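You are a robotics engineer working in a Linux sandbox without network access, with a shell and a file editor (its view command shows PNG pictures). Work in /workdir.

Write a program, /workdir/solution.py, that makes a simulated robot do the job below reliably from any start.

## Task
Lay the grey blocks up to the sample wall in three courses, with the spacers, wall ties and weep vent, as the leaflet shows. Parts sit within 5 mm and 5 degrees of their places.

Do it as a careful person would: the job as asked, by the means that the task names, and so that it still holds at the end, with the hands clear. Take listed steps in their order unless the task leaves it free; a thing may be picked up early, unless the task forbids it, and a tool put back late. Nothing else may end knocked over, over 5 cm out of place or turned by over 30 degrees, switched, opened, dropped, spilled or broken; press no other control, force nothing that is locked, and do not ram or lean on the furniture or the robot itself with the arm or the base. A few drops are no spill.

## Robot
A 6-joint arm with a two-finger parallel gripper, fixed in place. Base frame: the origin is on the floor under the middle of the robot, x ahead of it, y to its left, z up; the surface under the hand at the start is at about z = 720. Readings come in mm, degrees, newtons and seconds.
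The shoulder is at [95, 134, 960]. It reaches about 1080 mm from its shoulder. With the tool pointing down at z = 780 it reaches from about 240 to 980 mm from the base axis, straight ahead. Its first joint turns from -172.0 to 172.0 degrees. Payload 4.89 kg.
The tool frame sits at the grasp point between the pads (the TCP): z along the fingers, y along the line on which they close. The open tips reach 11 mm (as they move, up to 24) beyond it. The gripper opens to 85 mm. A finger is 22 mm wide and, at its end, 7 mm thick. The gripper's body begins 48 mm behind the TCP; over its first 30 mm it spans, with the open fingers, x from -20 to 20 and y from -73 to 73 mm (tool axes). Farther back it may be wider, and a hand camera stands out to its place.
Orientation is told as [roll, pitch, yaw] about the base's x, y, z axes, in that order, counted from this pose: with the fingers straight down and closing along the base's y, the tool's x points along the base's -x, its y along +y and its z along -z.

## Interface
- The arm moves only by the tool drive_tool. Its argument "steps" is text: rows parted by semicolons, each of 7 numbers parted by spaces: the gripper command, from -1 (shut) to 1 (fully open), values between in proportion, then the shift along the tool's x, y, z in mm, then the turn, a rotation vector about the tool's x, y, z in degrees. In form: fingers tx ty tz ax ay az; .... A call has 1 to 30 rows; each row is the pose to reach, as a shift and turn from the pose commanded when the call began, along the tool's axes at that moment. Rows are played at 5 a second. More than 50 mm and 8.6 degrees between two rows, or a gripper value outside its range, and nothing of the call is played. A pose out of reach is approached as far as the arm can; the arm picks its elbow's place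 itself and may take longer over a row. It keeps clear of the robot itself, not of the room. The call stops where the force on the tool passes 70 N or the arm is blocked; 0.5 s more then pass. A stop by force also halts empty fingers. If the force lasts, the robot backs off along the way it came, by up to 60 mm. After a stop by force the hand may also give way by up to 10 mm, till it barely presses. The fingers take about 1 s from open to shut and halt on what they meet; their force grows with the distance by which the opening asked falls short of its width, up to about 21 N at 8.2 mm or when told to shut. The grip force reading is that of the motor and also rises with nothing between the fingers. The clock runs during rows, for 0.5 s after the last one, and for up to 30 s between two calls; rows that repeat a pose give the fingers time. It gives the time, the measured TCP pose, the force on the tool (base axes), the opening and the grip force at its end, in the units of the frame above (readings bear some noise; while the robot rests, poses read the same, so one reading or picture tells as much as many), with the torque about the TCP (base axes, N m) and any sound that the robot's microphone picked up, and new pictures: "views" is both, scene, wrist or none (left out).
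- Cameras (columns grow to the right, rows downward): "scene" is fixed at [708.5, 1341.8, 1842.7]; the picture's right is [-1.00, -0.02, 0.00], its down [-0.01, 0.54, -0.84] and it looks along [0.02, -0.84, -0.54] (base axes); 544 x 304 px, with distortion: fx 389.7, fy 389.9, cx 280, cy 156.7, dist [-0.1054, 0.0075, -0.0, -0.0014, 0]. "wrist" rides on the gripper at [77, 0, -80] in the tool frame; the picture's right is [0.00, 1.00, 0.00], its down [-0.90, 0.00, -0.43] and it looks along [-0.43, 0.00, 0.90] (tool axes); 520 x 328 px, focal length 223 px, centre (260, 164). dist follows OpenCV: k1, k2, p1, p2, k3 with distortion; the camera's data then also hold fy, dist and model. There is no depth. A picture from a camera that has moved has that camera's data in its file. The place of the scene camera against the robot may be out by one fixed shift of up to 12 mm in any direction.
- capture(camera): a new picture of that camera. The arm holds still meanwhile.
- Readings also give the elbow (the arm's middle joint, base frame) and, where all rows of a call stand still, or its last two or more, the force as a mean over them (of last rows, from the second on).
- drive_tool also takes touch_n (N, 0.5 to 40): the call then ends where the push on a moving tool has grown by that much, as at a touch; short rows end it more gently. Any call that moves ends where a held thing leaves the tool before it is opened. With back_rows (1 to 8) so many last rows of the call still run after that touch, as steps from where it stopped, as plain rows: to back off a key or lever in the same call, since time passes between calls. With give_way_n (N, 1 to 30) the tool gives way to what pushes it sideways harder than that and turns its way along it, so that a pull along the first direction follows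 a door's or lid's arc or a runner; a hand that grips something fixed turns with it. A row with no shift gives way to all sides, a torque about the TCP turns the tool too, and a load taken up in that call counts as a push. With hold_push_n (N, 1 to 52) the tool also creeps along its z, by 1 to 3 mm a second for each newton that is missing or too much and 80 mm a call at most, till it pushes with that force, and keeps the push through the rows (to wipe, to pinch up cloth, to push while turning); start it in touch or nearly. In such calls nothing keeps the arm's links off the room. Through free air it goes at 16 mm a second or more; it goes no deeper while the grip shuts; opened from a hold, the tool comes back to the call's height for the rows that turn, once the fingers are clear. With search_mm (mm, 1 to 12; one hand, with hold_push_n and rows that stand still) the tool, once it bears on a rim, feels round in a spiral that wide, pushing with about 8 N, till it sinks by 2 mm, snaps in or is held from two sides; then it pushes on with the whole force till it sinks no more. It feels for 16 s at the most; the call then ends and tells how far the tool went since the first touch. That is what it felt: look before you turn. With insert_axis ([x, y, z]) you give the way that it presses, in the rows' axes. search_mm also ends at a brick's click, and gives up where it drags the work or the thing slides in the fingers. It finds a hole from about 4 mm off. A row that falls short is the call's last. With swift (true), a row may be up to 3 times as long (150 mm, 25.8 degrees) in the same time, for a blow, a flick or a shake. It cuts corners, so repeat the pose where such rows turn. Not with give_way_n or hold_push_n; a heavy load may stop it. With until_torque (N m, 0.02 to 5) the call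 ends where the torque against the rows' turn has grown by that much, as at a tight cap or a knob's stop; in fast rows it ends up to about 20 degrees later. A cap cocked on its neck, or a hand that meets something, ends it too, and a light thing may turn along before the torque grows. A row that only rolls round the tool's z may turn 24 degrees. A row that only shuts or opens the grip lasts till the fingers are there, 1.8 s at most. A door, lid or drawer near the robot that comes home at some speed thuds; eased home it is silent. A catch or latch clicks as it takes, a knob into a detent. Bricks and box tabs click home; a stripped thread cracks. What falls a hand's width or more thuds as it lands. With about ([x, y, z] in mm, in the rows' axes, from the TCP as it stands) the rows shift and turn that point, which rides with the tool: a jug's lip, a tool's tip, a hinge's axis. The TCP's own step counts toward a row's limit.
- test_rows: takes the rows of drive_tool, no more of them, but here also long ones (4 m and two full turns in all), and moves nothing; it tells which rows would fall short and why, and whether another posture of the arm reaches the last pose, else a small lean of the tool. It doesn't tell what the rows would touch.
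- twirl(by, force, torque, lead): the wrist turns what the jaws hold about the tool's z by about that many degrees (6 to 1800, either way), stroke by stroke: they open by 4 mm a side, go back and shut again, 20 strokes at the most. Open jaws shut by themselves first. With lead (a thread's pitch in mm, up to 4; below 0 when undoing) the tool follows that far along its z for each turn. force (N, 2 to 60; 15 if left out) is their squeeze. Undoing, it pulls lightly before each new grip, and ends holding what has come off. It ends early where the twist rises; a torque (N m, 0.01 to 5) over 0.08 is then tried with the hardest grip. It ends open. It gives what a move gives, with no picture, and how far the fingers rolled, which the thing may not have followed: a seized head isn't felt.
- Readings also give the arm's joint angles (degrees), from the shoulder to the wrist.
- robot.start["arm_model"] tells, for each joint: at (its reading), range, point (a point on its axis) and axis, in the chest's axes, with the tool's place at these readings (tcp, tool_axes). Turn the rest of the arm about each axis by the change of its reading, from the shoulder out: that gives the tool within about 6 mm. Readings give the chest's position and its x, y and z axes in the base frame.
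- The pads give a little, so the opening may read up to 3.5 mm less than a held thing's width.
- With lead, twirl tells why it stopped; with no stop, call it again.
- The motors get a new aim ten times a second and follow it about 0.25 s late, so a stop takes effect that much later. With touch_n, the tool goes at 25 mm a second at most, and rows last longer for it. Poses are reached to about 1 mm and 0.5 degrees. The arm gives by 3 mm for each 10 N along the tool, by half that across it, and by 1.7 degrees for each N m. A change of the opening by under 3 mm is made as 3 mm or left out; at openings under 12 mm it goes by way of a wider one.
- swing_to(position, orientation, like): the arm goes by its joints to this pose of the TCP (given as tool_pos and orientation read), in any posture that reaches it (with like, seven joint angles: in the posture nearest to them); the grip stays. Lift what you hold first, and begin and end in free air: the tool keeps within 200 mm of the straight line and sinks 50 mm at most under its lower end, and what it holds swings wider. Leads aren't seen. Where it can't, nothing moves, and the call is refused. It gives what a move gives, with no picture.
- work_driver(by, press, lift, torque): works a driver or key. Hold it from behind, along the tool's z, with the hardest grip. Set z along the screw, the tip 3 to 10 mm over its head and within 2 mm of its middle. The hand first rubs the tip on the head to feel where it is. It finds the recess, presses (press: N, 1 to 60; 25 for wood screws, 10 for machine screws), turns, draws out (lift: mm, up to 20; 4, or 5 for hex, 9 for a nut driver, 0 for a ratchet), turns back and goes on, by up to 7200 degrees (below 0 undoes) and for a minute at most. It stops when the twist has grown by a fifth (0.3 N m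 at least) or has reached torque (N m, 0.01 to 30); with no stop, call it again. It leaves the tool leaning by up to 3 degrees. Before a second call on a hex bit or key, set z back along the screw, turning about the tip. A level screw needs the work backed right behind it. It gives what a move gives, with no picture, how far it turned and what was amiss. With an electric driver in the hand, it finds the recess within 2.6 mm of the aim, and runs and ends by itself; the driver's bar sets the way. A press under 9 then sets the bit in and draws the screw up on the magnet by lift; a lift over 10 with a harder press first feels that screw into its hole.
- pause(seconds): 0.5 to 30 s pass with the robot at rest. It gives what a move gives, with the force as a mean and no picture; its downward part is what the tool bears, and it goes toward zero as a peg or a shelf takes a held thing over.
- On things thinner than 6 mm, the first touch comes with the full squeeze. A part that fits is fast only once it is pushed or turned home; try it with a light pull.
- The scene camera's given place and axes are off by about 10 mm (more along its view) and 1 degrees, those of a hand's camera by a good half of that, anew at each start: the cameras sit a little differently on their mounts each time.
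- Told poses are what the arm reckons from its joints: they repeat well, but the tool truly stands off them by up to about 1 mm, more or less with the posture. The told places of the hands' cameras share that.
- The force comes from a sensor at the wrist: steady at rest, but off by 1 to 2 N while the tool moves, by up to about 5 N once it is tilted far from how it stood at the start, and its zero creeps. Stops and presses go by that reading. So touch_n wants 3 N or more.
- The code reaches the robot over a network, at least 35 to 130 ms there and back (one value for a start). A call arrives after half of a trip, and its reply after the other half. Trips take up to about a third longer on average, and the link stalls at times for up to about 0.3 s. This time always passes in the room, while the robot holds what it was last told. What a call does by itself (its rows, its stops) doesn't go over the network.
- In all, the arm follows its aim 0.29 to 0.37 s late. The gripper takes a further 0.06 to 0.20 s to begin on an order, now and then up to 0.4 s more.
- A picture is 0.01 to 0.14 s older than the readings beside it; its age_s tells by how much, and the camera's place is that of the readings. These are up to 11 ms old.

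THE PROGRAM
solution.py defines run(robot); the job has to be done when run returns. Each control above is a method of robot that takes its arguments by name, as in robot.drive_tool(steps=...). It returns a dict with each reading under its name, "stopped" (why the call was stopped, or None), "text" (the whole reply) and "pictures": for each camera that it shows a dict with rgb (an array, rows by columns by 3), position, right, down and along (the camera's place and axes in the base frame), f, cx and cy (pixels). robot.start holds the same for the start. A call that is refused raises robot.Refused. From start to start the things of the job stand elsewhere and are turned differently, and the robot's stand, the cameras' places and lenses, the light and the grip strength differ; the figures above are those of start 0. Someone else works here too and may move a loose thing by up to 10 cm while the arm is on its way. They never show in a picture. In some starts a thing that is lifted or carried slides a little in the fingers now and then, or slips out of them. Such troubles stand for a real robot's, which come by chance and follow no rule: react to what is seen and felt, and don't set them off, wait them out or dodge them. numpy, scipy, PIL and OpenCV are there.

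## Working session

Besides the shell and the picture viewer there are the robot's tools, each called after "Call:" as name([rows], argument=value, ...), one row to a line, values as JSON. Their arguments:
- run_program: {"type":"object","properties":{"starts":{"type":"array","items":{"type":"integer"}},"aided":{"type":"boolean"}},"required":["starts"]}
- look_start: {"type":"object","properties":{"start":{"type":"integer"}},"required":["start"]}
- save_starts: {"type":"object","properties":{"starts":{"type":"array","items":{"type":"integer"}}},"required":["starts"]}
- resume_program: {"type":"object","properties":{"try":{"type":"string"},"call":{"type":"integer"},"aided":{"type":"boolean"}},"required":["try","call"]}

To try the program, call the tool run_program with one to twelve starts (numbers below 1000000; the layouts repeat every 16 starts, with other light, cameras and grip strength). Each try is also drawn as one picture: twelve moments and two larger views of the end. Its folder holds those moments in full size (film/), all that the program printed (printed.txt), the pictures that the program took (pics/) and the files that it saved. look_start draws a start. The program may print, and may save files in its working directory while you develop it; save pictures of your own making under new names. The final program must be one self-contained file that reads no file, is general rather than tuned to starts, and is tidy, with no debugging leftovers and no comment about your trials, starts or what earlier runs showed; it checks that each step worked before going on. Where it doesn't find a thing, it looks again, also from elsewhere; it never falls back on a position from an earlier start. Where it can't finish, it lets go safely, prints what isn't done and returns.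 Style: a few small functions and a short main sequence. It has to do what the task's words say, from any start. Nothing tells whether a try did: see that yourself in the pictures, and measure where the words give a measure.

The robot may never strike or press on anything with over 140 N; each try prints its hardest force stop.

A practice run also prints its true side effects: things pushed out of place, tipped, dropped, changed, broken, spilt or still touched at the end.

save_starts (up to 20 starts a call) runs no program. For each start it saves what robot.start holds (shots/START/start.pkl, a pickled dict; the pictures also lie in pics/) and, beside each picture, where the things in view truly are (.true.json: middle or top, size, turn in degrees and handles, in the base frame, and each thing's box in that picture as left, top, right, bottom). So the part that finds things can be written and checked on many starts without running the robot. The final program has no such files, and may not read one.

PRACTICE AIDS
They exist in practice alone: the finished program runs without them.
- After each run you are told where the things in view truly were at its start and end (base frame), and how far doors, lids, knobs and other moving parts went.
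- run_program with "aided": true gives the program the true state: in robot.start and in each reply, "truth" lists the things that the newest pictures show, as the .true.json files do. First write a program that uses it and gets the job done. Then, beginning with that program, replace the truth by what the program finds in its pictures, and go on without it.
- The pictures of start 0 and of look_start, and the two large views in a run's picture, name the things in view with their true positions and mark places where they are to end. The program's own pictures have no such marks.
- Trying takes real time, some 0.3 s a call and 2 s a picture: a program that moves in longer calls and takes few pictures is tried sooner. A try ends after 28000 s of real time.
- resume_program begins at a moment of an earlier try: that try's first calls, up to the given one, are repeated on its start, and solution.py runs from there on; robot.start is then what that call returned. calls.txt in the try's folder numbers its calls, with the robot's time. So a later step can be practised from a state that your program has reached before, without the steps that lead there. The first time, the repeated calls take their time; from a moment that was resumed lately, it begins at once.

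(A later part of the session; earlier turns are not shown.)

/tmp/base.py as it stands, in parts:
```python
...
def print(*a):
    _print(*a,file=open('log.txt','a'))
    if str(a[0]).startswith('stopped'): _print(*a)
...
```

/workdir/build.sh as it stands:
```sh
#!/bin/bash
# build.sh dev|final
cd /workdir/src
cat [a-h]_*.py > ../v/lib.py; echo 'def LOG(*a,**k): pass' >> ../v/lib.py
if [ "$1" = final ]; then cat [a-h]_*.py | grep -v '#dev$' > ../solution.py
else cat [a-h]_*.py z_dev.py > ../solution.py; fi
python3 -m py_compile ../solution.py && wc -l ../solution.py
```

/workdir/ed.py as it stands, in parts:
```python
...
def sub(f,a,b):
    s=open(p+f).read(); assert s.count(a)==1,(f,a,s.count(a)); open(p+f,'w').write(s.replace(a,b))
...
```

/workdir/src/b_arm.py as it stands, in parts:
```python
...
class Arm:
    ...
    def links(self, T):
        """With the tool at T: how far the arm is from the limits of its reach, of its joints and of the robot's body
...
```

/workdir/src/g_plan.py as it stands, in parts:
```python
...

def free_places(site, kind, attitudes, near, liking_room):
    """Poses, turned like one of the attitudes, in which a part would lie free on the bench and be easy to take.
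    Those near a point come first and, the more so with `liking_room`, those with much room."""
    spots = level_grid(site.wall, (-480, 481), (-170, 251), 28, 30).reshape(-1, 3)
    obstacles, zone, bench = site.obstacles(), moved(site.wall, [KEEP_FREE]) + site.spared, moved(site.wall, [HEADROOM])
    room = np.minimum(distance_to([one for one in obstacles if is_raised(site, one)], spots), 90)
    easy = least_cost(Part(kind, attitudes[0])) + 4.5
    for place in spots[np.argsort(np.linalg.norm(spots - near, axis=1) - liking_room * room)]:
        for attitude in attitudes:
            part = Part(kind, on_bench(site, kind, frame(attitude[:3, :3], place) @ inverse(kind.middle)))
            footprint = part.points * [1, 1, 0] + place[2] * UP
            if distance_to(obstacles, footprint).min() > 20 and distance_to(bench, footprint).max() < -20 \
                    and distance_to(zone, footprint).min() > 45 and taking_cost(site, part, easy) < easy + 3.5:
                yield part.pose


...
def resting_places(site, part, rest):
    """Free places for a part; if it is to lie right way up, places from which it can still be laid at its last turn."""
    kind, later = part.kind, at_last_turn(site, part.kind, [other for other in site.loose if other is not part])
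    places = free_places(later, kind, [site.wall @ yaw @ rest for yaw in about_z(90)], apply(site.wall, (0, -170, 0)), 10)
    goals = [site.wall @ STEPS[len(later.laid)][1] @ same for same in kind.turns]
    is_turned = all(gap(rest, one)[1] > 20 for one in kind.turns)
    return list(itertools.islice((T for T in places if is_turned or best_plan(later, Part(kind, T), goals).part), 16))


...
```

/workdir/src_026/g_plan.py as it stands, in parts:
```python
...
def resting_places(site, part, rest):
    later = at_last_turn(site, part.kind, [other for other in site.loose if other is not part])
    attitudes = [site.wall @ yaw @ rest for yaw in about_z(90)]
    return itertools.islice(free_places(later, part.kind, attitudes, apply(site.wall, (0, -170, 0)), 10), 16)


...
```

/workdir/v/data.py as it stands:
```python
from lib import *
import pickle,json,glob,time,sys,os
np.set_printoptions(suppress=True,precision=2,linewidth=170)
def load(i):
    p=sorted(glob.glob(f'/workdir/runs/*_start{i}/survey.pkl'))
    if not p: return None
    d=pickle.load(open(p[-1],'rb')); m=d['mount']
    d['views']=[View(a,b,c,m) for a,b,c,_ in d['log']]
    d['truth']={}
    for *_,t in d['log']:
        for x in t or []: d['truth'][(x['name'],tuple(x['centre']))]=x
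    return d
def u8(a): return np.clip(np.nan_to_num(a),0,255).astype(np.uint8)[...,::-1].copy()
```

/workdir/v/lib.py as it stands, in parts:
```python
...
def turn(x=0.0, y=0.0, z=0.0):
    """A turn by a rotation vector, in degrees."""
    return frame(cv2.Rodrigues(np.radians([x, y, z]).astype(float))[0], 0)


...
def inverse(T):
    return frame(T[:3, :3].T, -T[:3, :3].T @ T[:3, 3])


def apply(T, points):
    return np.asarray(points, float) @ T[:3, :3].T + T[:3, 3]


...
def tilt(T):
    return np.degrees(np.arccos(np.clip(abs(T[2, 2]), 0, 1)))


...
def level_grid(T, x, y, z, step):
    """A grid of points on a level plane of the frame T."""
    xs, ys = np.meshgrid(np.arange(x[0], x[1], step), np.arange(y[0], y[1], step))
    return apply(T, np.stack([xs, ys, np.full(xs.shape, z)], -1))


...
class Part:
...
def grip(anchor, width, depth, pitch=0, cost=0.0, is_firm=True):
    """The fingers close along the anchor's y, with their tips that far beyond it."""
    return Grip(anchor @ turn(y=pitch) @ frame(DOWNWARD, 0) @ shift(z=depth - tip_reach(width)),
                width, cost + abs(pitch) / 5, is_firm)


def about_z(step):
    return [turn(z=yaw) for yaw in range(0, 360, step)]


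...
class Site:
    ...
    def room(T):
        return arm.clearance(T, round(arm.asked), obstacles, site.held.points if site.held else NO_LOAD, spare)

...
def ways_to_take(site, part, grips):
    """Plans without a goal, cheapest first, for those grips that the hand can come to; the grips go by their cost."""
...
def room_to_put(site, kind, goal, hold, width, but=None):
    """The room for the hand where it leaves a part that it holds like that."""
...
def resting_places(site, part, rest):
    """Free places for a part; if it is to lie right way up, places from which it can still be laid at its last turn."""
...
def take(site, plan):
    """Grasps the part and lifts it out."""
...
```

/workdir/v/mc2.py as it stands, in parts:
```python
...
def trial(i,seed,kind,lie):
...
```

```bash
cd /workdir && cat src/e_find.py src/f_site.py src/z_dev.py; cat v/mc2.py
```

```text
# ---------------------------------------------------------------- finding the things in pictures

LEVEL, ASKEW, STILL = (3, 3, 0, 0, 0, 3), (2, 2, 3, 4, 4, 2), (1, 1, 0.5, 0.5, 0.5, 1)
CLEAR, SURE, LIKELY, FAINT = 0.5, 0.42, 0.35, 0.25


def best_fits(views, edges, guesses, spread, blockers=(), pivot=UPRIGHT):
    """(quality, pose) for each guess, best first."""
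    poses = [refine(views, edges, T, spread, blockers, pivot) for T in guesses]
    return sorted(((quality(views, edges, T, blockers), T) for T in poses), key=lambda fit: -fit[0])


def overlaps(part, others, depth=5.0):
    core = np.array([middle[:3, 3] for middle, _ in part.boxes])
    return any(distance_to(other.boxes, np.vstack([part.points, core])).min() < -depth for other in others)


def is_apart(points, parts):
    return all(distance_to(part.boxes, points).mean() > 10 for part in parts)


def spot_wall(view):
    """(quality, rough pose) of the sample wall in one picture."""
    area = shift(*view.eye[:2], BENCH_Z), (-700, 700), (-700, 700)
    guesses = spot([view], WALL_TOP, area, range(0, 360, 3), 6, step=4)
    return max(best_fits([view], WALL_TOP, guesses, (5, 5, 8, 0, 0, 2)), key=lambda fit: fit[0], default=(0, None))


def find_blocks(views, area, blockers, known):
    found = []
    for kind in BLOCKS:
        guesses = spot(views, kind.edges, area, range(0, 180, 4), 12, blockers)
        for grade, T in best_fits(views, kind.edges, guesses, LEVEL, blockers):
            if grade > CLEAR and not overlaps(Part(kind, T), known + found):
                found.append(Part(kind, T))
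    return found


def slab_fits(views, kind, area, levels, blockers, known):
    """(quality, pose) for blocks or vents that lie on any of their faces, or lean."""
    guesses, finder = [], dark_field if kind is VENT else edge_field
    for lie, level in itertools.product(kind.lies, levels):
        centred = lie @ inverse(kind.middle)
        x, y, z = apply(centred, kind.points).max(0)
        face = rectangle((-x, x), (-y, y), level + 2 * z, 4)
        spots = spot(views, face, area, range(0, 180, 6), 12, blockers, 3, finder)
        guesses += [T @ shift(z=level + z) @ centred for T in spots]
    guesses = [T for T in guesses if not overlaps(Part(kind, T), known, 15)]
    for T in sorted(guesses, key=lambda T: -quality(views, kind.hull, T, blockers, finder))[:15]:
        for spread in (6, 6, 8, 12, 12, 8), (3, 3, 3, 5, 5, 3):
            T = refine(views, kind.hull, T, spread, blockers, kind.middle, finder=finder)
        yield quality(views, kind.hull, T, blockers, finder), T


def spacer_fits(views, kind, area, levels, blockers, known):
    """(quality, pose) for the red things; they stand, lean on a stud or lie on the rim of their flange."""
    for level in levels:
        grid = level_grid(*area, level + STUD + JOINT / 2, 4)
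        red = smoothed(mean_of([redness(view.rectified(grid, blockers)) for view in views], prior=0.3), 2.5)
        for index in peaks(red, 9, 0.45):
            standing, *lying = (Part(kind, shift(*grid[index]) @ lie @ inverse(kind.middle)) for lie in kind.lies)
            if is_apart(standing.points, known):
                fits = best_fits(views, kind.edges, [standing.pose], (3, 3, 0, 0, 0, 0), blockers)
                for part in lying if fits[0][0] < SURE else ():
                    fits += best_fits(views, kind.edges, [part.pose], (4, 4, 3, 1, 1, 15), blockers, part.pivot)
                grade, T = max(fits, key=lambda fit: fit[0])
                known = known + [Part(kind, T)] * int(grade > SURE)
                yield grade, T


TIE_LEG = wire((-TIE_LENGTH / 2, 0, 0), (TIE_LENGTH / 2, 0, 0))
TIE_LINES = np.vstack([wire(a, b, spacing=spacing) for (a, b), spacing in zip(tie_wires(), (8, 5, 2, 5, 8))])


def tie_grade(views, T, blockers):
    return (quality(views, TIE_LINES, T, blockers, wire_field()) + quality(views, TIE.edges, T, blockers)) / 2


def tie_on_leg(views, leg, blockers, floor):
    """(quality, pose) of the tie that has one of its legs there, with its loop towards the leg's -x."""
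    poses = np.array([leg @ turn(x=roll) @ shift(TIE_LENGTH / 2 + along, side * TIE_HALF_WIDTH)
                      for along in (-12, -6, 0, 6, 12) for roll in range(0, 360, 10) for side in (-1, 1)])
    score = mean_of(np.hstack([evidence(view, TIE_LINES, poses, wire_field(), 1.5) for view in views]), 1)
    lowest = (poses[:, 2, :3] @ TIE_LINES[:, :3].T + poses[:, 2, 3:]).min(1)
    score += 0.01 * poses[:, 2, 2] - 0.003 * np.maximum(floor - lowest, 0)
    T = refine(views, TIE_LINES, poses[score.argmax()], (4, 2, 3, 6, 3, 2), blockers, TIE_MIDDLE, (1.5, 0), wire_field())
    return tie_grade(views, T, blockers), T


def tie_fits(views, kind, area, levels, blockers, known):
    """(quality, pose) for the bright lines, each taken for a leg of a tie."""
    legs = [T @ shift(z=z) for z in np.unique(np.add.outer(levels, (3, 14)))
            for T in spot(views, TIE_LEG + z * np.eye(13)[2], area, range(0, 180, 5), 20, blockers, finder=wire_field())]
    legs = [leg for leg in legs if is_apart(apply(leg, TIE_LEG[:, :3]), known)]
    for leg in sorted(legs, key=lambda T: -quality(views, TIE_LEG, T, blockers, wire_field()))[:30]:
        leg = refine(views, TIE_LEG, leg, (8, 3, 8, 0, 10, 3), blockers, blurs=(1.5, 0), finder=wire_field())
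        yield from (tie_on_leg(views, leg @ half, blockers, area[0][2, 3]) for half in about_z(180))


FITS = {SPACER: spacer_fits, FULL: slab_fits, HALF: slab_fits, VENT: slab_fits, TIE: tie_fits}


def find_rack(views, area, blockers):
    return best_fits(views, RACK_EDGES, spot(views, RACK_EDGES, area, range(0, 360, 4), 3, blockers), LEVEL, blockers)[0][1]


def cues(part, view):
    """The outlines by which a part is measured from near by, each with its finder."""
    found = [(part.edges, crest_field)]
    if part.kind is SPACER:
        found.append((SPACER.edges, red_field))
    if part.kind is TIE:
        pixels = WIRE * view.focal / np.linalg.norm(view.eye - part.middle)
        found.append((np.vstack([TIE_LINES] * 2), wire_field(round(np.clip(pixels / 2, 0.8, 3), 1))))
    return found


def fit_part(views, part, spread, blockers, pivot):
    """(quality, pose) of a part; it is taken to be where it is thought to be unless elsewhere fits clearly better."""
    seen = [(view, visible(view, edges, part.pose, blockers), finder) for view in views for edges, finder in cues(part, view)]
    searches = ((1, 0), 0.25), ((3, 1.5, 0, 0), 1), ((6, 3, 1.5, 0, 0), 2)
    _, T = max((climb(seen, part.pose, spread, pivot, *search, 0.004) for search in searches), key=lambda fit: fit[0])
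    return mean_of(np.hstack([evidence(view, edges, T[None], finder)[0] for view, edges, finder in seen]), prior=5), T


WALL_MIDDLE = shift(0, 120, 100)


def sighting(view, wall):
    """(quality, points of the sample wall, their pixels) in one picture."""
    T = refine([view], WALL_EDGES, wall, (8, 8, 8, 0, 0, 1), moved(wall, TALL_BOXES), WALL_MIDDLE, (6, 3, 1.5))
    T = refine([view], WALL_EDGES, T, (1.5, 1.5, 2, 0.5, 0.5, 0.5), moved(T, TALL_BOXES), WALL_MIDDLE, (1.5, 0, 0))
    edges = visible(view, WALL_EDGES, T, moved(T, TALL_BOXES))
    points = edges[evidence(view, edges, T[None])[0] > 0.4, :3]
    return quality([view], WALL_EDGES, T, moved(T, TALL_BOXES)), points, view.project(apply(T, points))


def calibrate(views, wall):
    """The wall's pose and the correction of the camera's mount, from views of the wall from several sides."""
    def placed(x):
        return wall @ shift(*x[6:9]) @ turn(z=x[9])

    def misfit(x):
        errors = [view.project(apply(view.camera @ inverse(view.told @ nudge(x[:6])) @ placed(x), points)) - pixels
                  for view, _, points, pixels in seen]
        return np.r_[np.vstack(errors).ravel(), x[:3] / 10, x[3:6]]
    x = np.zeros(10)
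    for _ in range(2):
        seen = [(view, *sighting(view, placed(x))) for view in (View(*old.shot, x[:6]) for old in views)]
        seen = [entry for entry in seen if entry[1] > 0.4]
        if len(seen) < 4:
            raise Trouble("the sample wall is not seen clearly")
        x = least_squares(misfit, x, loss="soft_l1", f_scale=0.4).x
    return placed(x), x[:6]


# ---------------------------------------------------------------- moving about and looking

# A viewpoint is a target in the wall's frame and the bearing, lean and distance from which it is seen.
WALL_VIEWS = [((0, 110, 100), 90, 10, 330), ((-40, 100, 100), 20, 25, 260), ((0, 60, 100), -40, 0, 240),
              ((0, 90, 100), 90, 40, 300), ((0, 100, 100), 90, 5, 220), ((40, 100, 100), 160, 25, 260),
              ((0, 40, 100), 230, 0, 240)]
BENCH_VIEWS = [((-350, -80, 0), 180, 15, 400), ((-380, 150, 0), 170, 28, 430), ((-370, 230, 0), 110, 30, 430),
               ((-380, 60, 0), 100, 25, 420), ((-80, -70, 0), 90, 10, 400), ((150, -70, 0), 90, 10, 400),
               ((400, 80, 0), 100, 25, 380), ((380, 280, 0), 90, 20, 380), ((400, 170, 0), 0, 22, 380),
               ((380, -60, 0), 20, 20, 380)]
LOOKOUT = 550, -150, 1230
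LOOKING_DOWN = frame([[0, 1, 0], [1, 0, 0], [0, 0, -1]], 0)
HEADROOM = box(*BENCH, (0, BLOCK_HEIGHT))


class Site:
    """The robot and what it knows of the bench. The pose of `held` is in the tool's frame, `left` tells for each kind
    where one was last left or lost, `tried` lists the tool's poses of all grips so far, and `spared` boxes near which
    nothing may be put."""

    def __init__(self, robot):
        self.robot, self.arm, self.mount = robot, Arm(robot), np.zeros(6)
        self.camera = inverse(self.arm.tool) @ self.view(robot.start).told
        self.wall, self.rack, self.loose, self.laid, self.held, self.surveyed = None, [], [], [], None, False
        self.left, self.tried, self.spared = {}, [], []

    def view(self, reply):
        return View(reply["pictures"]["wrist"], self.arm.tool, self.arm.opening, self.mount)

    def snap(self):
        return self.view(self.robot.capture(camera="wrist"))

    def wanted(self, kind):
        """How many parts of a kind are still to be laid."""
        return sum(other is kind for other, _ in STEPS[len(self.laid):])

    def missing(self, kind):
        return self.wanted(kind) > sum(part.kind is kind for part in self.loose)

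    def obstacles(self, but=None):
        parts = [part for part in self.loose + self.laid if part is not but]
        return moved(self.wall, ROOM_BOXES) + self.rack + boxes_of(parts)

    def blockers(self):
        """What is big enough to hide a part."""
        blocks = [part for part in self.loose + self.laid if part.kind in BLOCKS]
        return moved(self.wall, TALL_BOXES) + self.rack + boxes_of(blocks)

    def airspace(self):
        """The obstacles, and the layer over the bench in which anything may lie."""
        return self.obstacles() + moved(self.wall, [HEADROOM])

    def go(self, *stops, **options):
        """Drives straight from stop to stop; it is trouble if anything ends the move."""
        legs, step = zip((self.arm.tool, *stops), stops), 28 if self.held else 40
        stopped = self.arm.play([T for a, b in legs for T in self.arm.path(a, b, step)], **options)
        if stopped:
            raise Trouble(stopped)


def imagined(site, **changes):
    other = copy.copy(site)
    vars(other).update(changes)
    return other


def boxes_of(parts):
    return [one for part in parts for one in part.boxes]


def waypoints(site, T):
    """Poses above T and drawn back from it, towards the robot or the front of the bench; some with the tool upright."""
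    inwards, front = unit((site.arm.shoulder - T[:3, 3]) * [1, 1, 0]), -site.wall[:3, 1]
    rises = {max(0, site.wall[2, 3] + height - T[2, 3]) for height in (0, 160, 230, 300)}
    backs = 0 * front, 60 * inwards, 200 * inwards, 100 * front, 300 * front, 100 * (front - site.wall[:3, 0])
    upright = frame(turn(*tilt(T) * unit(cross(UP, T[:3, 2])))[:3, :3] @ T[:3, :3], T[:3, 3])
    return ([shift(*back + rise * UP) @ T for rise in rises for back in backs]
            + [shift(*back + max(rises) * UP) @ upright for back in backs[::2]])


def effort(site, a, b):
    """The length of a straight move; where a held part would hang over the walls or off the bench it counts threefold."""
    length = np.linalg.norm((a - b)[:3, 3]) + 5 * abs(tilt(a) - tilt(b))
    if not site.held:
        return length
    x, y, _ = np.linspace(*(apply(inverse(site.wall) @ T, site.held.middle) for T in (a, b)), 20).T
    return length * (1 + 2 * np.mean((abs(x) < 240) & (y > -50) | (abs(x) > BENCH[0][1] - 30) | (y < BENCH[1][0] + 30)))


def travel(site, goal):
    """Goes through free air by the shortest way that leaves room, over anything that may lie on the bench."""
    arm, start, obstacles = site.arm, site.arm.tool, site.airspace()
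    spare = min(arm.links(start)[0], arm.links(goal)[0], 1) - 1

    def room(T):
        return arm.clearance(T, round(arm.asked), obstacles, site.held.points if site.held else NO_LOAD, spare)

    def risk(a, b):
        total = 0
        for T in arm.path(a, b, step=15, angle=5):
            if (free := room(T)) < least:
                return np.inf
            total += max(0, 20 - free) ** 2 / 4
        return total
    least = min(room(start), room(goal), 4) - 3
    stops = [start, goal] + [T for end in (start, goal) for T in waypoints(site, end) if room(T) > 4]
    queue, reached = [(0, 0, True, (0,))], set()
    while queue and queue[0][0] < np.inf:
        _, cost, checked, way = heapq.heappop(queue)
        here = stops[way[-1]]
        if way[-1] in reached:
            continue
        if not checked:
            cost += risk(stops[way[-2]], here)
            heapq.heappush(queue, (cost + effort(site, here, goal), cost, True, way))
        elif here is goal:
            return site.go(*[stops[index] for index in way[1:]])
        else:
            reached.add(way[-1])
            for index, T in enumerate(stops):
                more = cost + 40 + effort(site, here, T)
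                heapq.heappush(queue, (more + effort(site, T, goal), more, False, way + (index,)))
    raise Trouble("there is no clear way for the arm")


def look(site, viewpoints, points=NO_LOAD):
    """Pictures from as near to the viewpoints as there is room for, and from where the points are least hidden."""
    views, obstacles, blockers = [], site.airspace(), site.blockers()
    for target, bearing, lean, distance in viewpoints:
        choices = []
        for more, steeper in itertools.product(range(-60, 61, 15), range(-20, 31, 10)):
            camera = (site.wall @ shift(*target) @ turn(z=bearing + more) @ turn(y=-lean - steeper) @ LOOKING_DOWN
                      @ shift(z=-distance))
            if site.arm.clearance(T := camera @ inverse(site.camera), FULL_OPEN, obstacles) > 15:
                hidden = mean_of(hidden_by(blockers, points, camera[:3, 3]))
                choices.append((abs(more) / 15 + abs(steeper) / 10 + 15 * hidden, T))
        if choices:
            travel(site, min(choices, key=lambda choice: choice[0])[1])
            views.append(site.snap())
    return views


def look_at(site, part):
    target = apply(inverse(site.wall), part.middle)
    return look(site, [(target, bearing, 25, 210) for bearing in (10, 90, 170)], part.points)


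def find_wall(site):
    """Finds the sample wall from high up, then measures it and the camera's mount from near by."""
    for swing in (0, -45, 45, -90, 90):
        site.go(shift(*LOOKOUT) @ turn(z=swing) @ turn(y=-12) @ frame(DOWNWARD, 0))
        grade, site.wall = spot_wall(site.snap())
        if grade < CLEAR:
            continue
        grade, site.wall = spot_wall(*look(site, [((0, 60, 100), 90, 15, 420)]))
        if grade > CLEAR:
            site.wall, site.mount = calibrate(look(site, WALL_VIEWS), site.wall)
            return
    raise Trouble("the sample wall is not to be seen")


def on_bench(site, kind, T):
    """The pose T, raised or lowered till the part touches the bench."""
    return shift(z=site.wall[2, 3] - Part(kind, T).points[:, 2].min()) @ T


def could_lie(site, part):
    """Whether a part is over the bench, on something, not inside anything and not one that is known already."""
    known = site.laid + site.loose
    return (distance_to([box(*BENCH, (-12, 300), site.wall)], part.points).mean() < -8
            and -13 < distance_to(site.obstacles(), part.points).min() < 10 and is_apart(part.points, known)
            and all(np.linalg.norm(part.middle - other.middle) > 42 for other in known if other.kind is part.kind))


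def ranked(site, kind, fits, least):
    """(quality, part) for the fits that are good enough and possible, best first."""
    found = []
    for grade, T in sorted(fits, key=lambda fit: -fit[0]):
        if grade > least and could_lie(imagined(site, loose=site.loose + [part for _, part in found]), Part(kind, T)):
            found.append((grade, Part(kind, T)))
    return found


def candidates(site, kind, views, area, levels):
    return ranked(site, kind, FITS[kind](views, kind, area, levels, site.blockers(), site.laid + site.loose), FAINT)


def nearest_reading(site, part):
    """The vent looks the same from both ends; it is taken to have turned as little as it can."""
    if part.kind is VENT:
        readings = [part.pose @ VENT.middle @ turn(*half) @ inverse(VENT.middle) for half in 180 * np.eye(4, 3)]
        part.pose = min(readings, key=lambda T: gap(T, site.left[VENT])[1])
    return part


def examine(site, guess):
    """A list with the part of its kind that a closer look shows best at or near a guess, however it lies, if any."""
    views, (x, y, _) = look_at(site, guess), apply(inverse(site.wall), guess.middle)
    if not views:
        return []
    least = guess.kind.plain if guess in site.loose else guess.kind.sure
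    site = imagined(site, loose=[part for part in site.loose if part is not guess])
    found = candidates(site, guess.kind, views, (site.wall, (x - 170, x + 170), (y - 170, y + 170)), range(0, 150, 20))
    others = [part for _, part in found if np.linalg.norm(part.middle - guess.middle) < 135][:3]
    (grade, T), *fits = (fit_part(views, part, ASKEW, site.blockers(), part.pivot) for part in [guess] + others)
    found = ranked(site, guess.kind, [(grade + 0.02, T)] + fits, least)
    LOG(site, f"examine {np.round([grade] + [g for g, _ in fits], 2).tolist()}", guess, views, found[0][1].pose if found else T, found[0][0] if found else grade)  #dev
    return [nearest_reading(site, part) for _, part in found[:1]]


def admit(site, parts):
    for part in parts:
        if site.missing(part.kind) and could_lie(site, part):
            site.loose.append(part)


def gather(site, kind, views, area):
    """Finds the parts of a kind that are still missing, with a closer look where one was left or is seen faintly."""
    fits = candidates(site, kind, views, area, (0, 20))
    admit(site, [part for grade, part in fits if grade > SURE and kind in (SPACER, TIE)])
    if site.missing(kind) and kind in site.left:
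        admit(site, examine(site, Part(kind, on_bench(site, kind, site.left[kind]))))
    for _, guess in [fit for fit in fits if could_lie(site, fit[1])][:3]:
        if site.missing(kind):
            admit(site, examine(site, guess))


def survey(site, swing=0):
    """Finds the rack and all loose parts anew; `swing` turns the bearings for another look."""
    site.arm.asked = FULL_OPEN
    views = look(site, [(target, bearing + swing, *rest) for target, bearing, *rest in BENCH_VIEWS])
    area, site.loose, site.rack = (site.wall, (-590, 590), (-260, 440)), [], []
    rack = find_rack(views, area, site.blockers())
    site.loose, site.rack = find_blocks(views, area, site.blockers(), site.laid), moved(rack, RACK_BOXES)
    site.left.setdefault(VENT, rack @ RACKED[0].pose)
    for slot in RACKED:
        grade, T = fit_part(views, Part(slot.kind, rack @ slot.pose), STILL, site.blockers(), slot.pivot)
        admit(site, [Part(slot.kind, T)] if grade > slot.kind.plain else [])
    for kind in FITS:
        if site.missing(kind):
            gather(site, kind, views, area)
    site.surveyed = True
    LOG(site, "survey", views=views)  #dev


import pickle as _pk
_EVENTS=[]
_print=print
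def print(*a):
    _print(*a,file=open('log.txt','a'))
    if str(a[0]).startswith('stopped'): _print(*a)
_NAMES={'block':'slim block','half block':'slim half block','spacer':'joint spacer','tie':'wall tie','vent':'weep vent'}
def _fmt(site,T):
    L=inverse(site.wall)@T
    return ' '.join(f'{v:.1f}' for v in L[:3,3])+' | '+' '.join(f'{v:.1f}' for v in Rotation.from_matrix(L[:3,:3]).as_euler('xyz',degrees=True))
def LOG(site,tag,part=None,views=(),T=None,grade=None):
    r=site.arm.reply; line=f"[{site.robot.n} t{r['time_s']:.0f}] {tag}"
    truth=site.robot.truth
    if tag=='survey':
        line+=' '+', '.join(f"{p.kind.name}({(inverse(site.wall)@p.pose)[0,3]:.0f},{(inverse(site.wall)@p.pose)[1,3]:.0f}{'' if tilt(p.pose)<3 else ',t%d'%tilt(p.pose)})" for p in site.loose)
    if part is not None:
        d=inverse(part.pose)@T
        line+=f" {part.kind.name} q{grade:.2f} at {_fmt(site,T)} d "+' '.join(f'{v:.1f}' for v in np.r_[d[:3,3],rotation_vector(d)])
        if truth:
            P=Part(part.kind,np.eye(4)).points; c=apply(T,(P.min(0)+P.max(0))/2)
            t=min(truth,key=lambda t:np.linalg.norm(c-t['centre']))
            line+=f" ERR {((c-t['centre'])@site.wall[:3,:3]).round(1)} yaw {(heading(T)-t['yaw']+45)%90-45:.1f} tilt {t.get('tilt')}"
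    print(line)
    _EVENTS.append(dict(n=site.robot.n,tag=tag,wall=site.wall,mount=site.mount,rack=site.rack,truth=truth,T=T,grade=grade,
        part=part and (part.kind.name,part.pose),views=[({k:v for k,v in w.shot[0].items() if k!='rgb'},)+w.shot[1:] for w in views],
        loose=[(p.kind.name,p.pose) for p in site.loose if p is not part],laid=[(p.kind.name,p.pose) for p in site.laid]))
class _Robot:
    truth=None
    def __init__(self,robot): self.robot,self.start,self.Refused,self.n=robot,robot.start,robot.Refused,0
    def __getattr__(self,name):
        def call(**k):
            self.n+=1; r=getattr(self.robot,name)(**k)
            if name=='capture': self.truth=r.get('truth')
            for p in (r.get('pictures') or {}).values(): p['n']=self.n
            return r
        return call
_run=run
def run(robot):
    np.set_printoptions(suppress=True,precision=1,linewidth=170)
    try: _run(_Robot(robot))
    finally: _pk.dump(_EVENTS,open('events.pkl','wb'))
# planner on parts that lie in odd ways
from fake import *
def trial(i,seed,kind,lie):
    g=np.random.default_rng(seed); r=Fake(i); site=Site(r); site.wall=P[i]['wall']; site.rack=moved(P[i]['rack'],RACK_BOXES)
    site.loose=[Part(KINDS[n],T) for n,T in P[i]['parts']]
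    step=g.choice([k for k,(q,_) in enumerate(STEPS) if q is kind])
    for q,T in STEPS[:step+1]:
        c=[p for p in site.loose if p.kind is q]; site.loose.remove(c[g.integers(len(c))])
    site.laid=[Part(q,site.wall@T) for q,T in STEPS[:step]]; site.loose=[p for p in site.loose if p.kind is not kind and p not in in_the_way(site)]
    for _ in range(1000):
        p=Part(kind,on_bench(site,kind,site.wall@shift(g.uniform(-450,500),g.uniform(-190,260))@turn(z=g.uniform(0,360))@lie))
        raised=[b for b in site.obstacles() if is_raised(site,b)]; pts=np.vstack([p.points,p.points*[1,1,0]+[0,0,site.wall[2,3]+2]])
        if distance_to(raised,pts).min()>3 and distance_to(moved(site.wall,[HEADROOM]),p.points*[1,1,0]+[0,0,site.wall[2,3]+28]).max()<-5: break
    site.loose.append(p); W=inverse(site.wall); out=f'{i} {kind.name} step {step} at {apply(W,p.middle).round()[:2]} gap {distance_to(raised,pts).min():.0f}:'; t=time.time()
    for k in range(5):
        goals=[site.wall@STEPS[step][1]@s for s in kind.turns]
        pl=choose(site,[p],goals)
        if not pl.part: out+=' NONE'; break
        out+=f' {pl.action}{"" if pl.part is p else "("+pl.part.kind.name+")"} c{pl.cost:.0f} w{pl.grip.width:.0f} t{tilt(pl.part.pose@pl.grip.pose):.0f}'
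        if pl.action=='lay': out+=f'>{tilt(pl.goal@pl.grip.pose):.0f}'; break
        if pl.action=='set aside': out+=f'>{tilt(pl.goal@pl.grip.pose):.0f}'
        G=pl.goal
        if 0.7>abs(G[2,1])>0.3 and pl.part.kind is not VENT: G=on_bench(site,pl.part.kind,G@turn(x=-np.degrees(np.arcsin(G[2,1]))))
        pl.part.pose=G
    else: out+=' LOOP'
    print(out,f'{time.time()-t:.0f}s',flush=True)
    return site,p,goals
if __name__=='__main__':
    kind=KINDS[sys.argv[1]]; lie=eval(sys.argv[2]); n=int(sys.argv[3]); L=sorted(P)
    for k in range(n): trial(L[k%len(L)],k+1000,kind,lie)
```

```bash
cd /workdir && ./build.sh dev && cd v && cat fake.py | head -60 && (OMP_NUM_THREADS=1 timeout 250 python3 mc2.py tie "turn(x=180)" 8 & OMP_NUM_THREADS=1 timeout 250 python3 mc2.py block "turn(x=90)" 8; wait)
```

```text
1601 ../solution.py
import lib
from data import *
KINDS={k.name:k for k in (FULL,HALF,SPACER,TIE,VENT)}
P=pickle.load(open('parts.pkl','rb'))
class Fake:
    class Refused(Exception): pass
    def __init__(s,i):
        s.start=pickle.load(open(f'../shots/{i}/start.pkl','rb')); s.r=dict(s.start); s.rows=0; s.site=None; s.width=0
    def drive_tool(s,steps,**o):
        rows=np.array([list(map(float,r.split())) for r in steps.split(';')]); T=s.site.arm.tool; s.rows+=len(rows)
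        prev=np.eye(4)
        for r in rows:
            N=nudge(r[1:]); g=gap(prev,N); assert g[0]<50 and g[1]<8.6,g; prev=N
            if s.site.arm.links(T@N)[0]<-1: print('    !! out of reach')
        T=T@N
        s.r=dict(s.r,tool_pos=T[:3,3],orientation=Rotation.from_matrix(T[:3,:3]@DOWNWARD.T).as_euler('xyz',degrees=True),opening=max((rows[-1,0]+1)/2*85,s.width),stopped=None,text="")
        return s.r
    def capture(s,camera): return s.r
O={k:getattr(lib,k) for k in ('grasp','set_down','slide','release')}
def sim(i,verbose=True,perturb=None):
    r=Fake(i); site=Site(r); r.site=site; site.wall=P[i]['wall']; site.rack=moved(P[i]['rack'],RACK_BOXES)
    site.loose=[Part(KINDS[n],T) for n,T in P[i]['parts']]
    for p in site.loose:
        low=p.points[:,2].min()-site.wall[2,3]
        if p.kind is TIE and low<0: p.pose=shift(z=-low)@p.pose
    if perturb: perturb(site)
    lib.confirm=lambda *a:None; lib.is_laid=lambda *a:False
    def examine(site,g):
        if len(look_at(site,g))<3: print('   few close views')
        return [g]
    lib.examine=examine
    lib.measure_held=lambda site: site.arm.tool@site.held.pose
    def grasp(site,plan):
        r.width=plan.grip.width; T=plan.part.pose@plan.grip.pose
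        if verbose and (plan.cost>10 or tilt(T)>31): print(f'   {len(site.laid)} {plan.action} {plan.part.kind.name} at',apply(inverse(site.wall),plan.part.pose[:3,3]).round(),f'cost {plan.cost:.1f} gripcost {plan.grip.cost:.1f} open {plan.opening:.0f} tilt {tilt(T):.0f}')
        O['grasp'](site,plan)
    def release(site,*a): O['release'](site,*a); r.width=0
    def set_down(site,goal):
        O['set_down'](site,goal); p=site.loose[-1]
        if p.kind is TIE and 0.7>abs(goal[2,1])>0.3: print("   rolled"); p.pose=on_bench(site,TIE,goal@turn(x=-np.degrees(np.arcsin(goal[2,1]))))
        if p.kind in BLOCKS and 0.7>abs(goal[2,1])>0.3: print("   rolled"); p.pose=on_bench(site,p.kind,goal@turn(x=-np.degrees(np.arcsin(goal[2,1]))))
        if verbose: print('   aside',p.kind.name,apply(inverse(site.wall),goal[:3,3]).round())
    def slide(site,plan):
        a=inverse(site.wall)@plan.part.pose; O['slide'](site,plan); c=inverse(site.wall)@plan.goal; G=plan.grip.pose
        print('   slide',len(site.laid),plan.part.kind.name,a[:2,3].round(),round(heading(a)),'->',c[:2,3].round(),round(heading(c)),'roll',round(np.degrees(np.arcsin(G[2,1]))),'x',round(G[0,3]))
    def survey(site,swing=0):
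        site.arm.asked=85; r.width=0; site.surveyed=True; site.left.setdefault(VENT,[p for p in site.loose if p.kind is VENT][0].pose) if not site.laid else 0
        v=look(site,[(t,b+swing,*x) for t,b,*x in BENCH_VIEWS])
        if len(v)<10: print('   views',len(v))
    lib.print=print; lib.grasp,lib.release,lib.set_down,lib.slide,lib.survey=grasp,release,set_down,slide,survey
    t=time.time()
    try:
        site.go(shift(*LOOKOUT)@turn(y=-12)@frame(DOWNWARD,0)); look(site,[((0, 60, 100), 90, 15, 420)]); v=look(site,WALL_VIEWS)
        for kind,place in STEPS: lay(site,kind,site.wall@place)
    except Trouble as e: print('   FAILED',e,[(p.kind.name,apply(inverse(site.wall),p.pose[:3,3]).round().tolist(),taking_cost(site,p)) for p in site.loose]); pickle.dump(dict(loose=[(p.kind.name,p.pose) for p in site.loose]),open('fail.pkl','wb'))
    print(i,'laid',len(site.laid),'rows',r.rows,f'{time.time()-t:.0f}s',flush=True)
Site.snap=lambda s:1
if __name__=='__main__':
    for i in map(int,sys.argv[1:]): sim(i)
0 block step 1 at [ 449. -112.] gap 16: set aside c12 w57 t0>60 lay c0 w56 t0>0 2s
1 block step 18 at [-284. -128.] gap 21: set aside c12 w57 t0>60 lay c0 w56 t0>0 2s
2 block step 17 at [336. -35.] gap 7: set aside c12 w57 t0>60 lay c0 w56 t0>0 2s
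3 block step 1 at [-338.  110.] gap 41: set aside c11 w57 t10>10 set aside c7 w57 t0>0 set aside c7 w57 t0>0 set aside c7 w57 t0>0 set aside c7 w57 t0>0 LOOP 18s
4 block step 17 at [-245. -143.] gap 81: set aside c12 w57 t0>60 lay c0 w56 t0>0 2s
5 block step 9 at [-316.  152.] gap 32: set aside c12 w57 t0>60 lay c0 w56 t0>0 1s
6 block step 9 at [-355. -137.] gap 78: set aside c11 w57 t0>60 lay c0 w56 t0>0 2s
7 block step 0 at [-301.   -1.] gap 15: set aside c20 w57 t0>60 lay c0 w56 t0>0 2s
0 tie step 7 at [  61. -148.] gap 34: set aside c41 w5 t22>68 set aside c19 w5 t0>0 set aside c19 w5 t0>0 set aside c19 w5 t0>0 set aside c19 w5 t0>0 LOOP 78s
1 tie step 16 at [-329.  298.] gap 66: NONE 0s
2 tie step 8 at [  44. -136.] gap 9: set aside c41 w5 t22>68 set aside c29 w5 t37>57 lay c4 w37 t16>0 23s
3 tie step 7 at [-335.  290.] gap 62: NONE 0s
```

```bash
cd /workdir && python3 - <<'EOF'
from ed import *
sub('g_plan.py','''def free_places(site, kind, attitudes, near, liking_room):
    """Poses, turned like one of the attitudes, in which a part would lie free on the bench and be easy to take.
    Those near a point come first and, the more so with `liking_room`, those with much room."""
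    spots = level_grid(site.wall, (-480, 481), (-170, 251), 28, 30).reshape(-1, 3)''','''def free_places(site, kind, attitudes, near, liking_room, apart=0):
    """Poses, turned like one of the attitudes, in which a part would lie free on the bench and be easy to take.
    Those near a point come first and, the more so with `liking_room`, those with much room."""
    spots, given = level_grid(site.wall, (-480, 481), (-170, 251), 28, 30).reshape(-1, 3), []''')
sub('g_plan.py','''        for attitude in attitudes:
            part = Part(kind, on_bench''','''        for attitude in attitudes if all(np.linalg.norm(place - other) > apart for other in given) else ():
            part = Part(kind, on_bench''')
sub('g_plan.py','''< easy + 3.5:
                yield part.pose''','''< easy + 3.5:
                given.append(place)
                yield part.pose''')
sub('g_plan.py','''    places = free_places(later, kind, [site.wall @ yaw @ rest for yaw in about_z(90)], apply(site.wall, (0, -170, 0)), 10)''','''    attitudes = [site.wall @ yaw @ rest for yaw in about_z(90)]
    places = free_places(later, kind, attitudes, apply(site.wall, (0, -170, 0)), 10, apart=55)''')
sub('g_plan.py','goals).part), 16))','goals).part), 24))')
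EOF
./build.sh dev && cd v && (OMP_NUM_THREADS=1 timeout 400 python3 mc2.py tie "turn(x=180)" 8 > t1.txt & OMP_NUM_THREADS=1 timeout 400 python3 mc2.py block "turn(x=90)" 32; wait; cat t1.txt)
```

```text
1603 ../solution.py
0 block step 1 at [ 449. -112.] gap 16: set aside c12 w57 t0>60 lay c0 w56 t0>0 3s
1 block step 18 at [-284. -128.] gap 21: set aside c12 w57 t0>60 lay c0 w56 t0>0 3s
2 block step 17 at [336. -35.] gap 7: set aside c12 w57 t0>60 lay c0 w56 t0>0 3s
3 block step 1 at [-338.  110.] gap 41: set aside c11 w57 t10>10 set aside c12 w57 t0>60 lay c0 w56 t0>0 9s
4 block step 17 at [-245. -143.] gap 81: set aside c11 w57 t0>60 lay c0 w56 t0>0 3s
5 block step 9 at [-316.  152.] gap 32: set aside c12 w57 t0>60 lay c0 w56 t0>0 2s
6 block step 9 at [-355. -137.] gap 78: set aside c11 w57 t0>60 lay c0 w56 t0>0 3s
7 block step 0 at [-301.   -1.] gap 15: set aside c20 w57 t0>60 lay c0 w56 t0>0 3s
8 block step 1 at [-377.  -30.] gap 82: set aside c12 w57 t0>60 lay c0 w56 t0>0 3s
9 block step 17 at [-435. -147.] gap 176: set aside c12 w57 t0>60 lay c0 w56 t0>0 3s
10 block step 17 at [-342.  103.] gap 86: set aside c12 w57 t0>60 lay c0 w56 t0>0 3s
11 block step 1 at [-419.  191.] gap 126: set aside(spacer) c11 w50 t22>22 NONE 14s
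13 block step 17 at [156. -88.] gap 12: NONE 0s
14 block step 0 at [  20. -181.] gap 13: set aside c12 w57 t0>60 lay c0 w56 t0>0 3s
15 block step 9 at [-417. -107.] gap 88: set aside c7 w57 t0>0 set aside c7 w57 t0>0 set aside c7 w57 t0>0 set aside c7 w57 t0>0 set aside c7 w57 t0>0 LOOP 31s
0 block step 9 at [-338.  -22.] gap 65: set aside c12 w57 t0>60 lay c0 w56 t0>0 3s
1 block step 17 at [382. 238.] gap 22: set aside c12 w57 t0>60 lay c0 w56 t0>0 3s
2 block step 18 at [404. -93.] gap 77: set aside c12 w57 t0>60 lay c0 w56 t0>0 3s
3 block step 18 at [-343.  236.] gap 34: NONE 0s
4 block step 1 at [-403.  208.] gap 43: set aside(spacer) c14 w50 t22>22 NONE 15s
5 block step 18 at [403. -72.] gap 7: set aside c11 w57 t0>60 lay c0 w56 t0>0 3s
6 block step 0 at [-355.  234.] gap 22: set aside(spacer) c11 w50 t22>22 NONE 14s
7 block step 18 at [-324.  130.] gap 64: set aside c12 w57 t0>60 lay c0 w56 t0>0 2s
8 block step 1 at [-419.  -38.] gap 52: set aside c12 w57 t0>60 lay c0 w56 t0>0 3s
9 block step 9 at [-436.  198.] gap 160: set aside c10 w57 t10>10 set aside c12 w57 t0>60 lay c0 w56 t0>0 7s
10 block step 17 at [ 251. -135.] gap 76: set aside c12 w57 t0>60 lay c0 w56 t0>0 2s
11 block step 17 at [-202. -140.] gap 48: set aside c12 w57 t0>60 lay c0 w56 t0>0 3s
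13 block step 17 at [-412.  219.] gap 76: set aside c14 w57 t20>20 set aside c11 w57 t0>60 lay c0 w56 t0>0 7s
14 block step 9 at [-195.  -95.] gap 8: set aside(spacer) c4 w50 t0>0 NONE 12s
15 block step 9 at [-395.  149.] gap 128: set aside c14 w57 t20>20 set aside c12 w57 t0>60 lay c0 w56 t0>0 8s
0 block step 1 at [-445.  -98.] gap 71: set aside c11 w57 t0>60 lay c0 w56 t0>0 3s
1 block step 18 at [-314.  -87.] gap 61: set aside c12 w57 t0>60 lay c0 w56 t0>0 3s
0 tie step 7 at [  61. -148.] gap 34: set aside c41 w5 t22>68 set aside c34 w5 t49>58 lay c4 w37 t16>0 26s
1 tie step 16 at [-329.  298.] gap 66: NONE 0s
2 tie step 8 at [  44. -136.] gap 9: set aside c39 w5 t45>60 set aside c19 w5 t0>0 set aside c19 w5 t0>0 set aside c19 w5 t0>0 set aside c19 w5 t0>0 LOOP 109s
3 tie step 7 at [-335.  290.] gap 62: NONE 0s
4 tie step 16 at [ 116. -105.] gap 39: set aside c38 w5 t45>60 set aside c32 w5 t22>69 lay c4 w37 t16>0 46s
5 tie step 8 at [-314.  205.] gap 62: set aside c39 w5 t22>22 set aside c37 w5 t45>45 set aside c24 w5 t30>61 lay c4 w37 t16>0 46s
6 tie step 8 at [-408. -136.] gap 139: set aside c37 w5 t45>45 set aside c24 w5 t30>61 lay c5 w37 t16>0 32s
7 tie step 7 at [-306.  -41.] gap 44: set aside c37 w5 t45>45 set aside c25 w5 t30>61 lay c4 w37 t16>0 29s
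```

```bash
cd /workdir/v && cat > t41.py <<'EOF'
from mc2 import *
L=sorted(P)
def dbg(k,kind,lie):
    site,p,goals=trial(L[k%len(L)],k+1000,kind,lie); W=inverse(site.wall)
    print('loose',[(q.kind.name,apply(W,q.middle).round()[:2].tolist()) for q in site.loose])
    for rest in kind.rests[:3]:
        pl=resting_places(site,p,rest)
        print(len(pl),sorted({tuple(apply(W,Part(kind,T).middle).round(-1)[:2].tolist()) for T in pl}))
        for plan in list(ways_to_take(site,p,kind.grips))[:400]:
            best=[(room_to_put(site,kind,T,inverse(plan.grip.pose),plan.grip.width,p),tilt(T@plan.grip.pose),site.arm.links(T@plan.grip.pose)[0]) for T in pl if (T@plan.grip.pose)[2,2]<-0.33]
            if best and plan.opening>plan.grip.width+20: print('   ',round(plan.cost),np.round(sorted(best)[-1],1),np.round(max(b[2] for b in best),1))
dbg(14,FULL,turn(x=90))
EOF
OMP_NUM_THREADS=1 python3 t41.py | head -60
```

```text
15 block step 9 at [-417. -107.] gap 88: set aside c7 w57 t0>0 set aside c7 w57 t0>0 set aside c7 w57 t0>0 set aside c7 w57 t0>0 set aside c7 w57 t0>0 LOOP 30s
loose [('half block', [515.0, -45.0]), ('half block', [408.0, -53.0]), ('spacer', [-278.0, 56.0]), ('spacer', [153.0, -70.0]), ('spacer', [-47.0, -160.0]), ('tie', [424.0, 107.0]), ('block', [330.0, -170.0])]
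24 [(-360.0, -50.0), (-330.0, -170.0), (-330.0, -110.0), (-270.0, -170.0), (-270.0, -110.0), (-210.0, -170.0), (-210.0, -110.0), (120.0, -170.0), (210.0, -170.0), (270.0, -170.0), (330.0, -170.0)]
24 [(-480.0, 10.0), (-450.0, 100.0), (-420.0, -80.0), (-420.0, -20.0), (-420.0, 40.0), (-390.0, -140.0), (-390.0, 100.0), (-360.0, -80.0), (-360.0, 190.0), (-330.0, -140.0), (-270.0, -140.0), (-210.0, -140.0), (300.0, -140.0)]
    3 [-15.2  60.   32.4] 32.4
    3 [-15.2  60.   32.4] 32.4
    6 [ 0.7 60.5 17.1] 44.3
    6 [ 0.1 60.5 15.5] 21.1
    6 [ 0.1 60.5 15.5] 21.1
    6 [ 0.7 60.5 17.1] 44.3
    9 [ 0.2 62.  35.5] 35.5
    9 [ 0.2 62.   0.2] 32.4
    9 [ 0.2 62.   0.2] 32.4
    9 [ 0.2 62.  35.5] 35.5
    12 [-0.9 64.3 58. ] 58.0
    12 [-24.2  64.3   0.9] 52.6
    12 [-24.2  64.3   0.9] 52.6
    12 [-0.9 64.3 58. ] 58.0
    15 [-8.2 67.5 59.6] 73.6
    15 [-45.9  67.5  59.4] 59.4
    15 [-45.9  67.5  75. ] 75.0
    15 [-8.2 67.5 55.7] 59.1
24 [(-480.0, 10.0), (-450.0, 100.0), (-420.0, -80.0), (-420.0, -20.0), (-420.0, 40.0), (-390.0, -140.0), (-390.0, 100.0), (-360.0, -80.0), (-360.0, 190.0), (-330.0, -140.0), (-270.0, -140.0), (-210.0, -140.0), (300.0, -140.0)]
```

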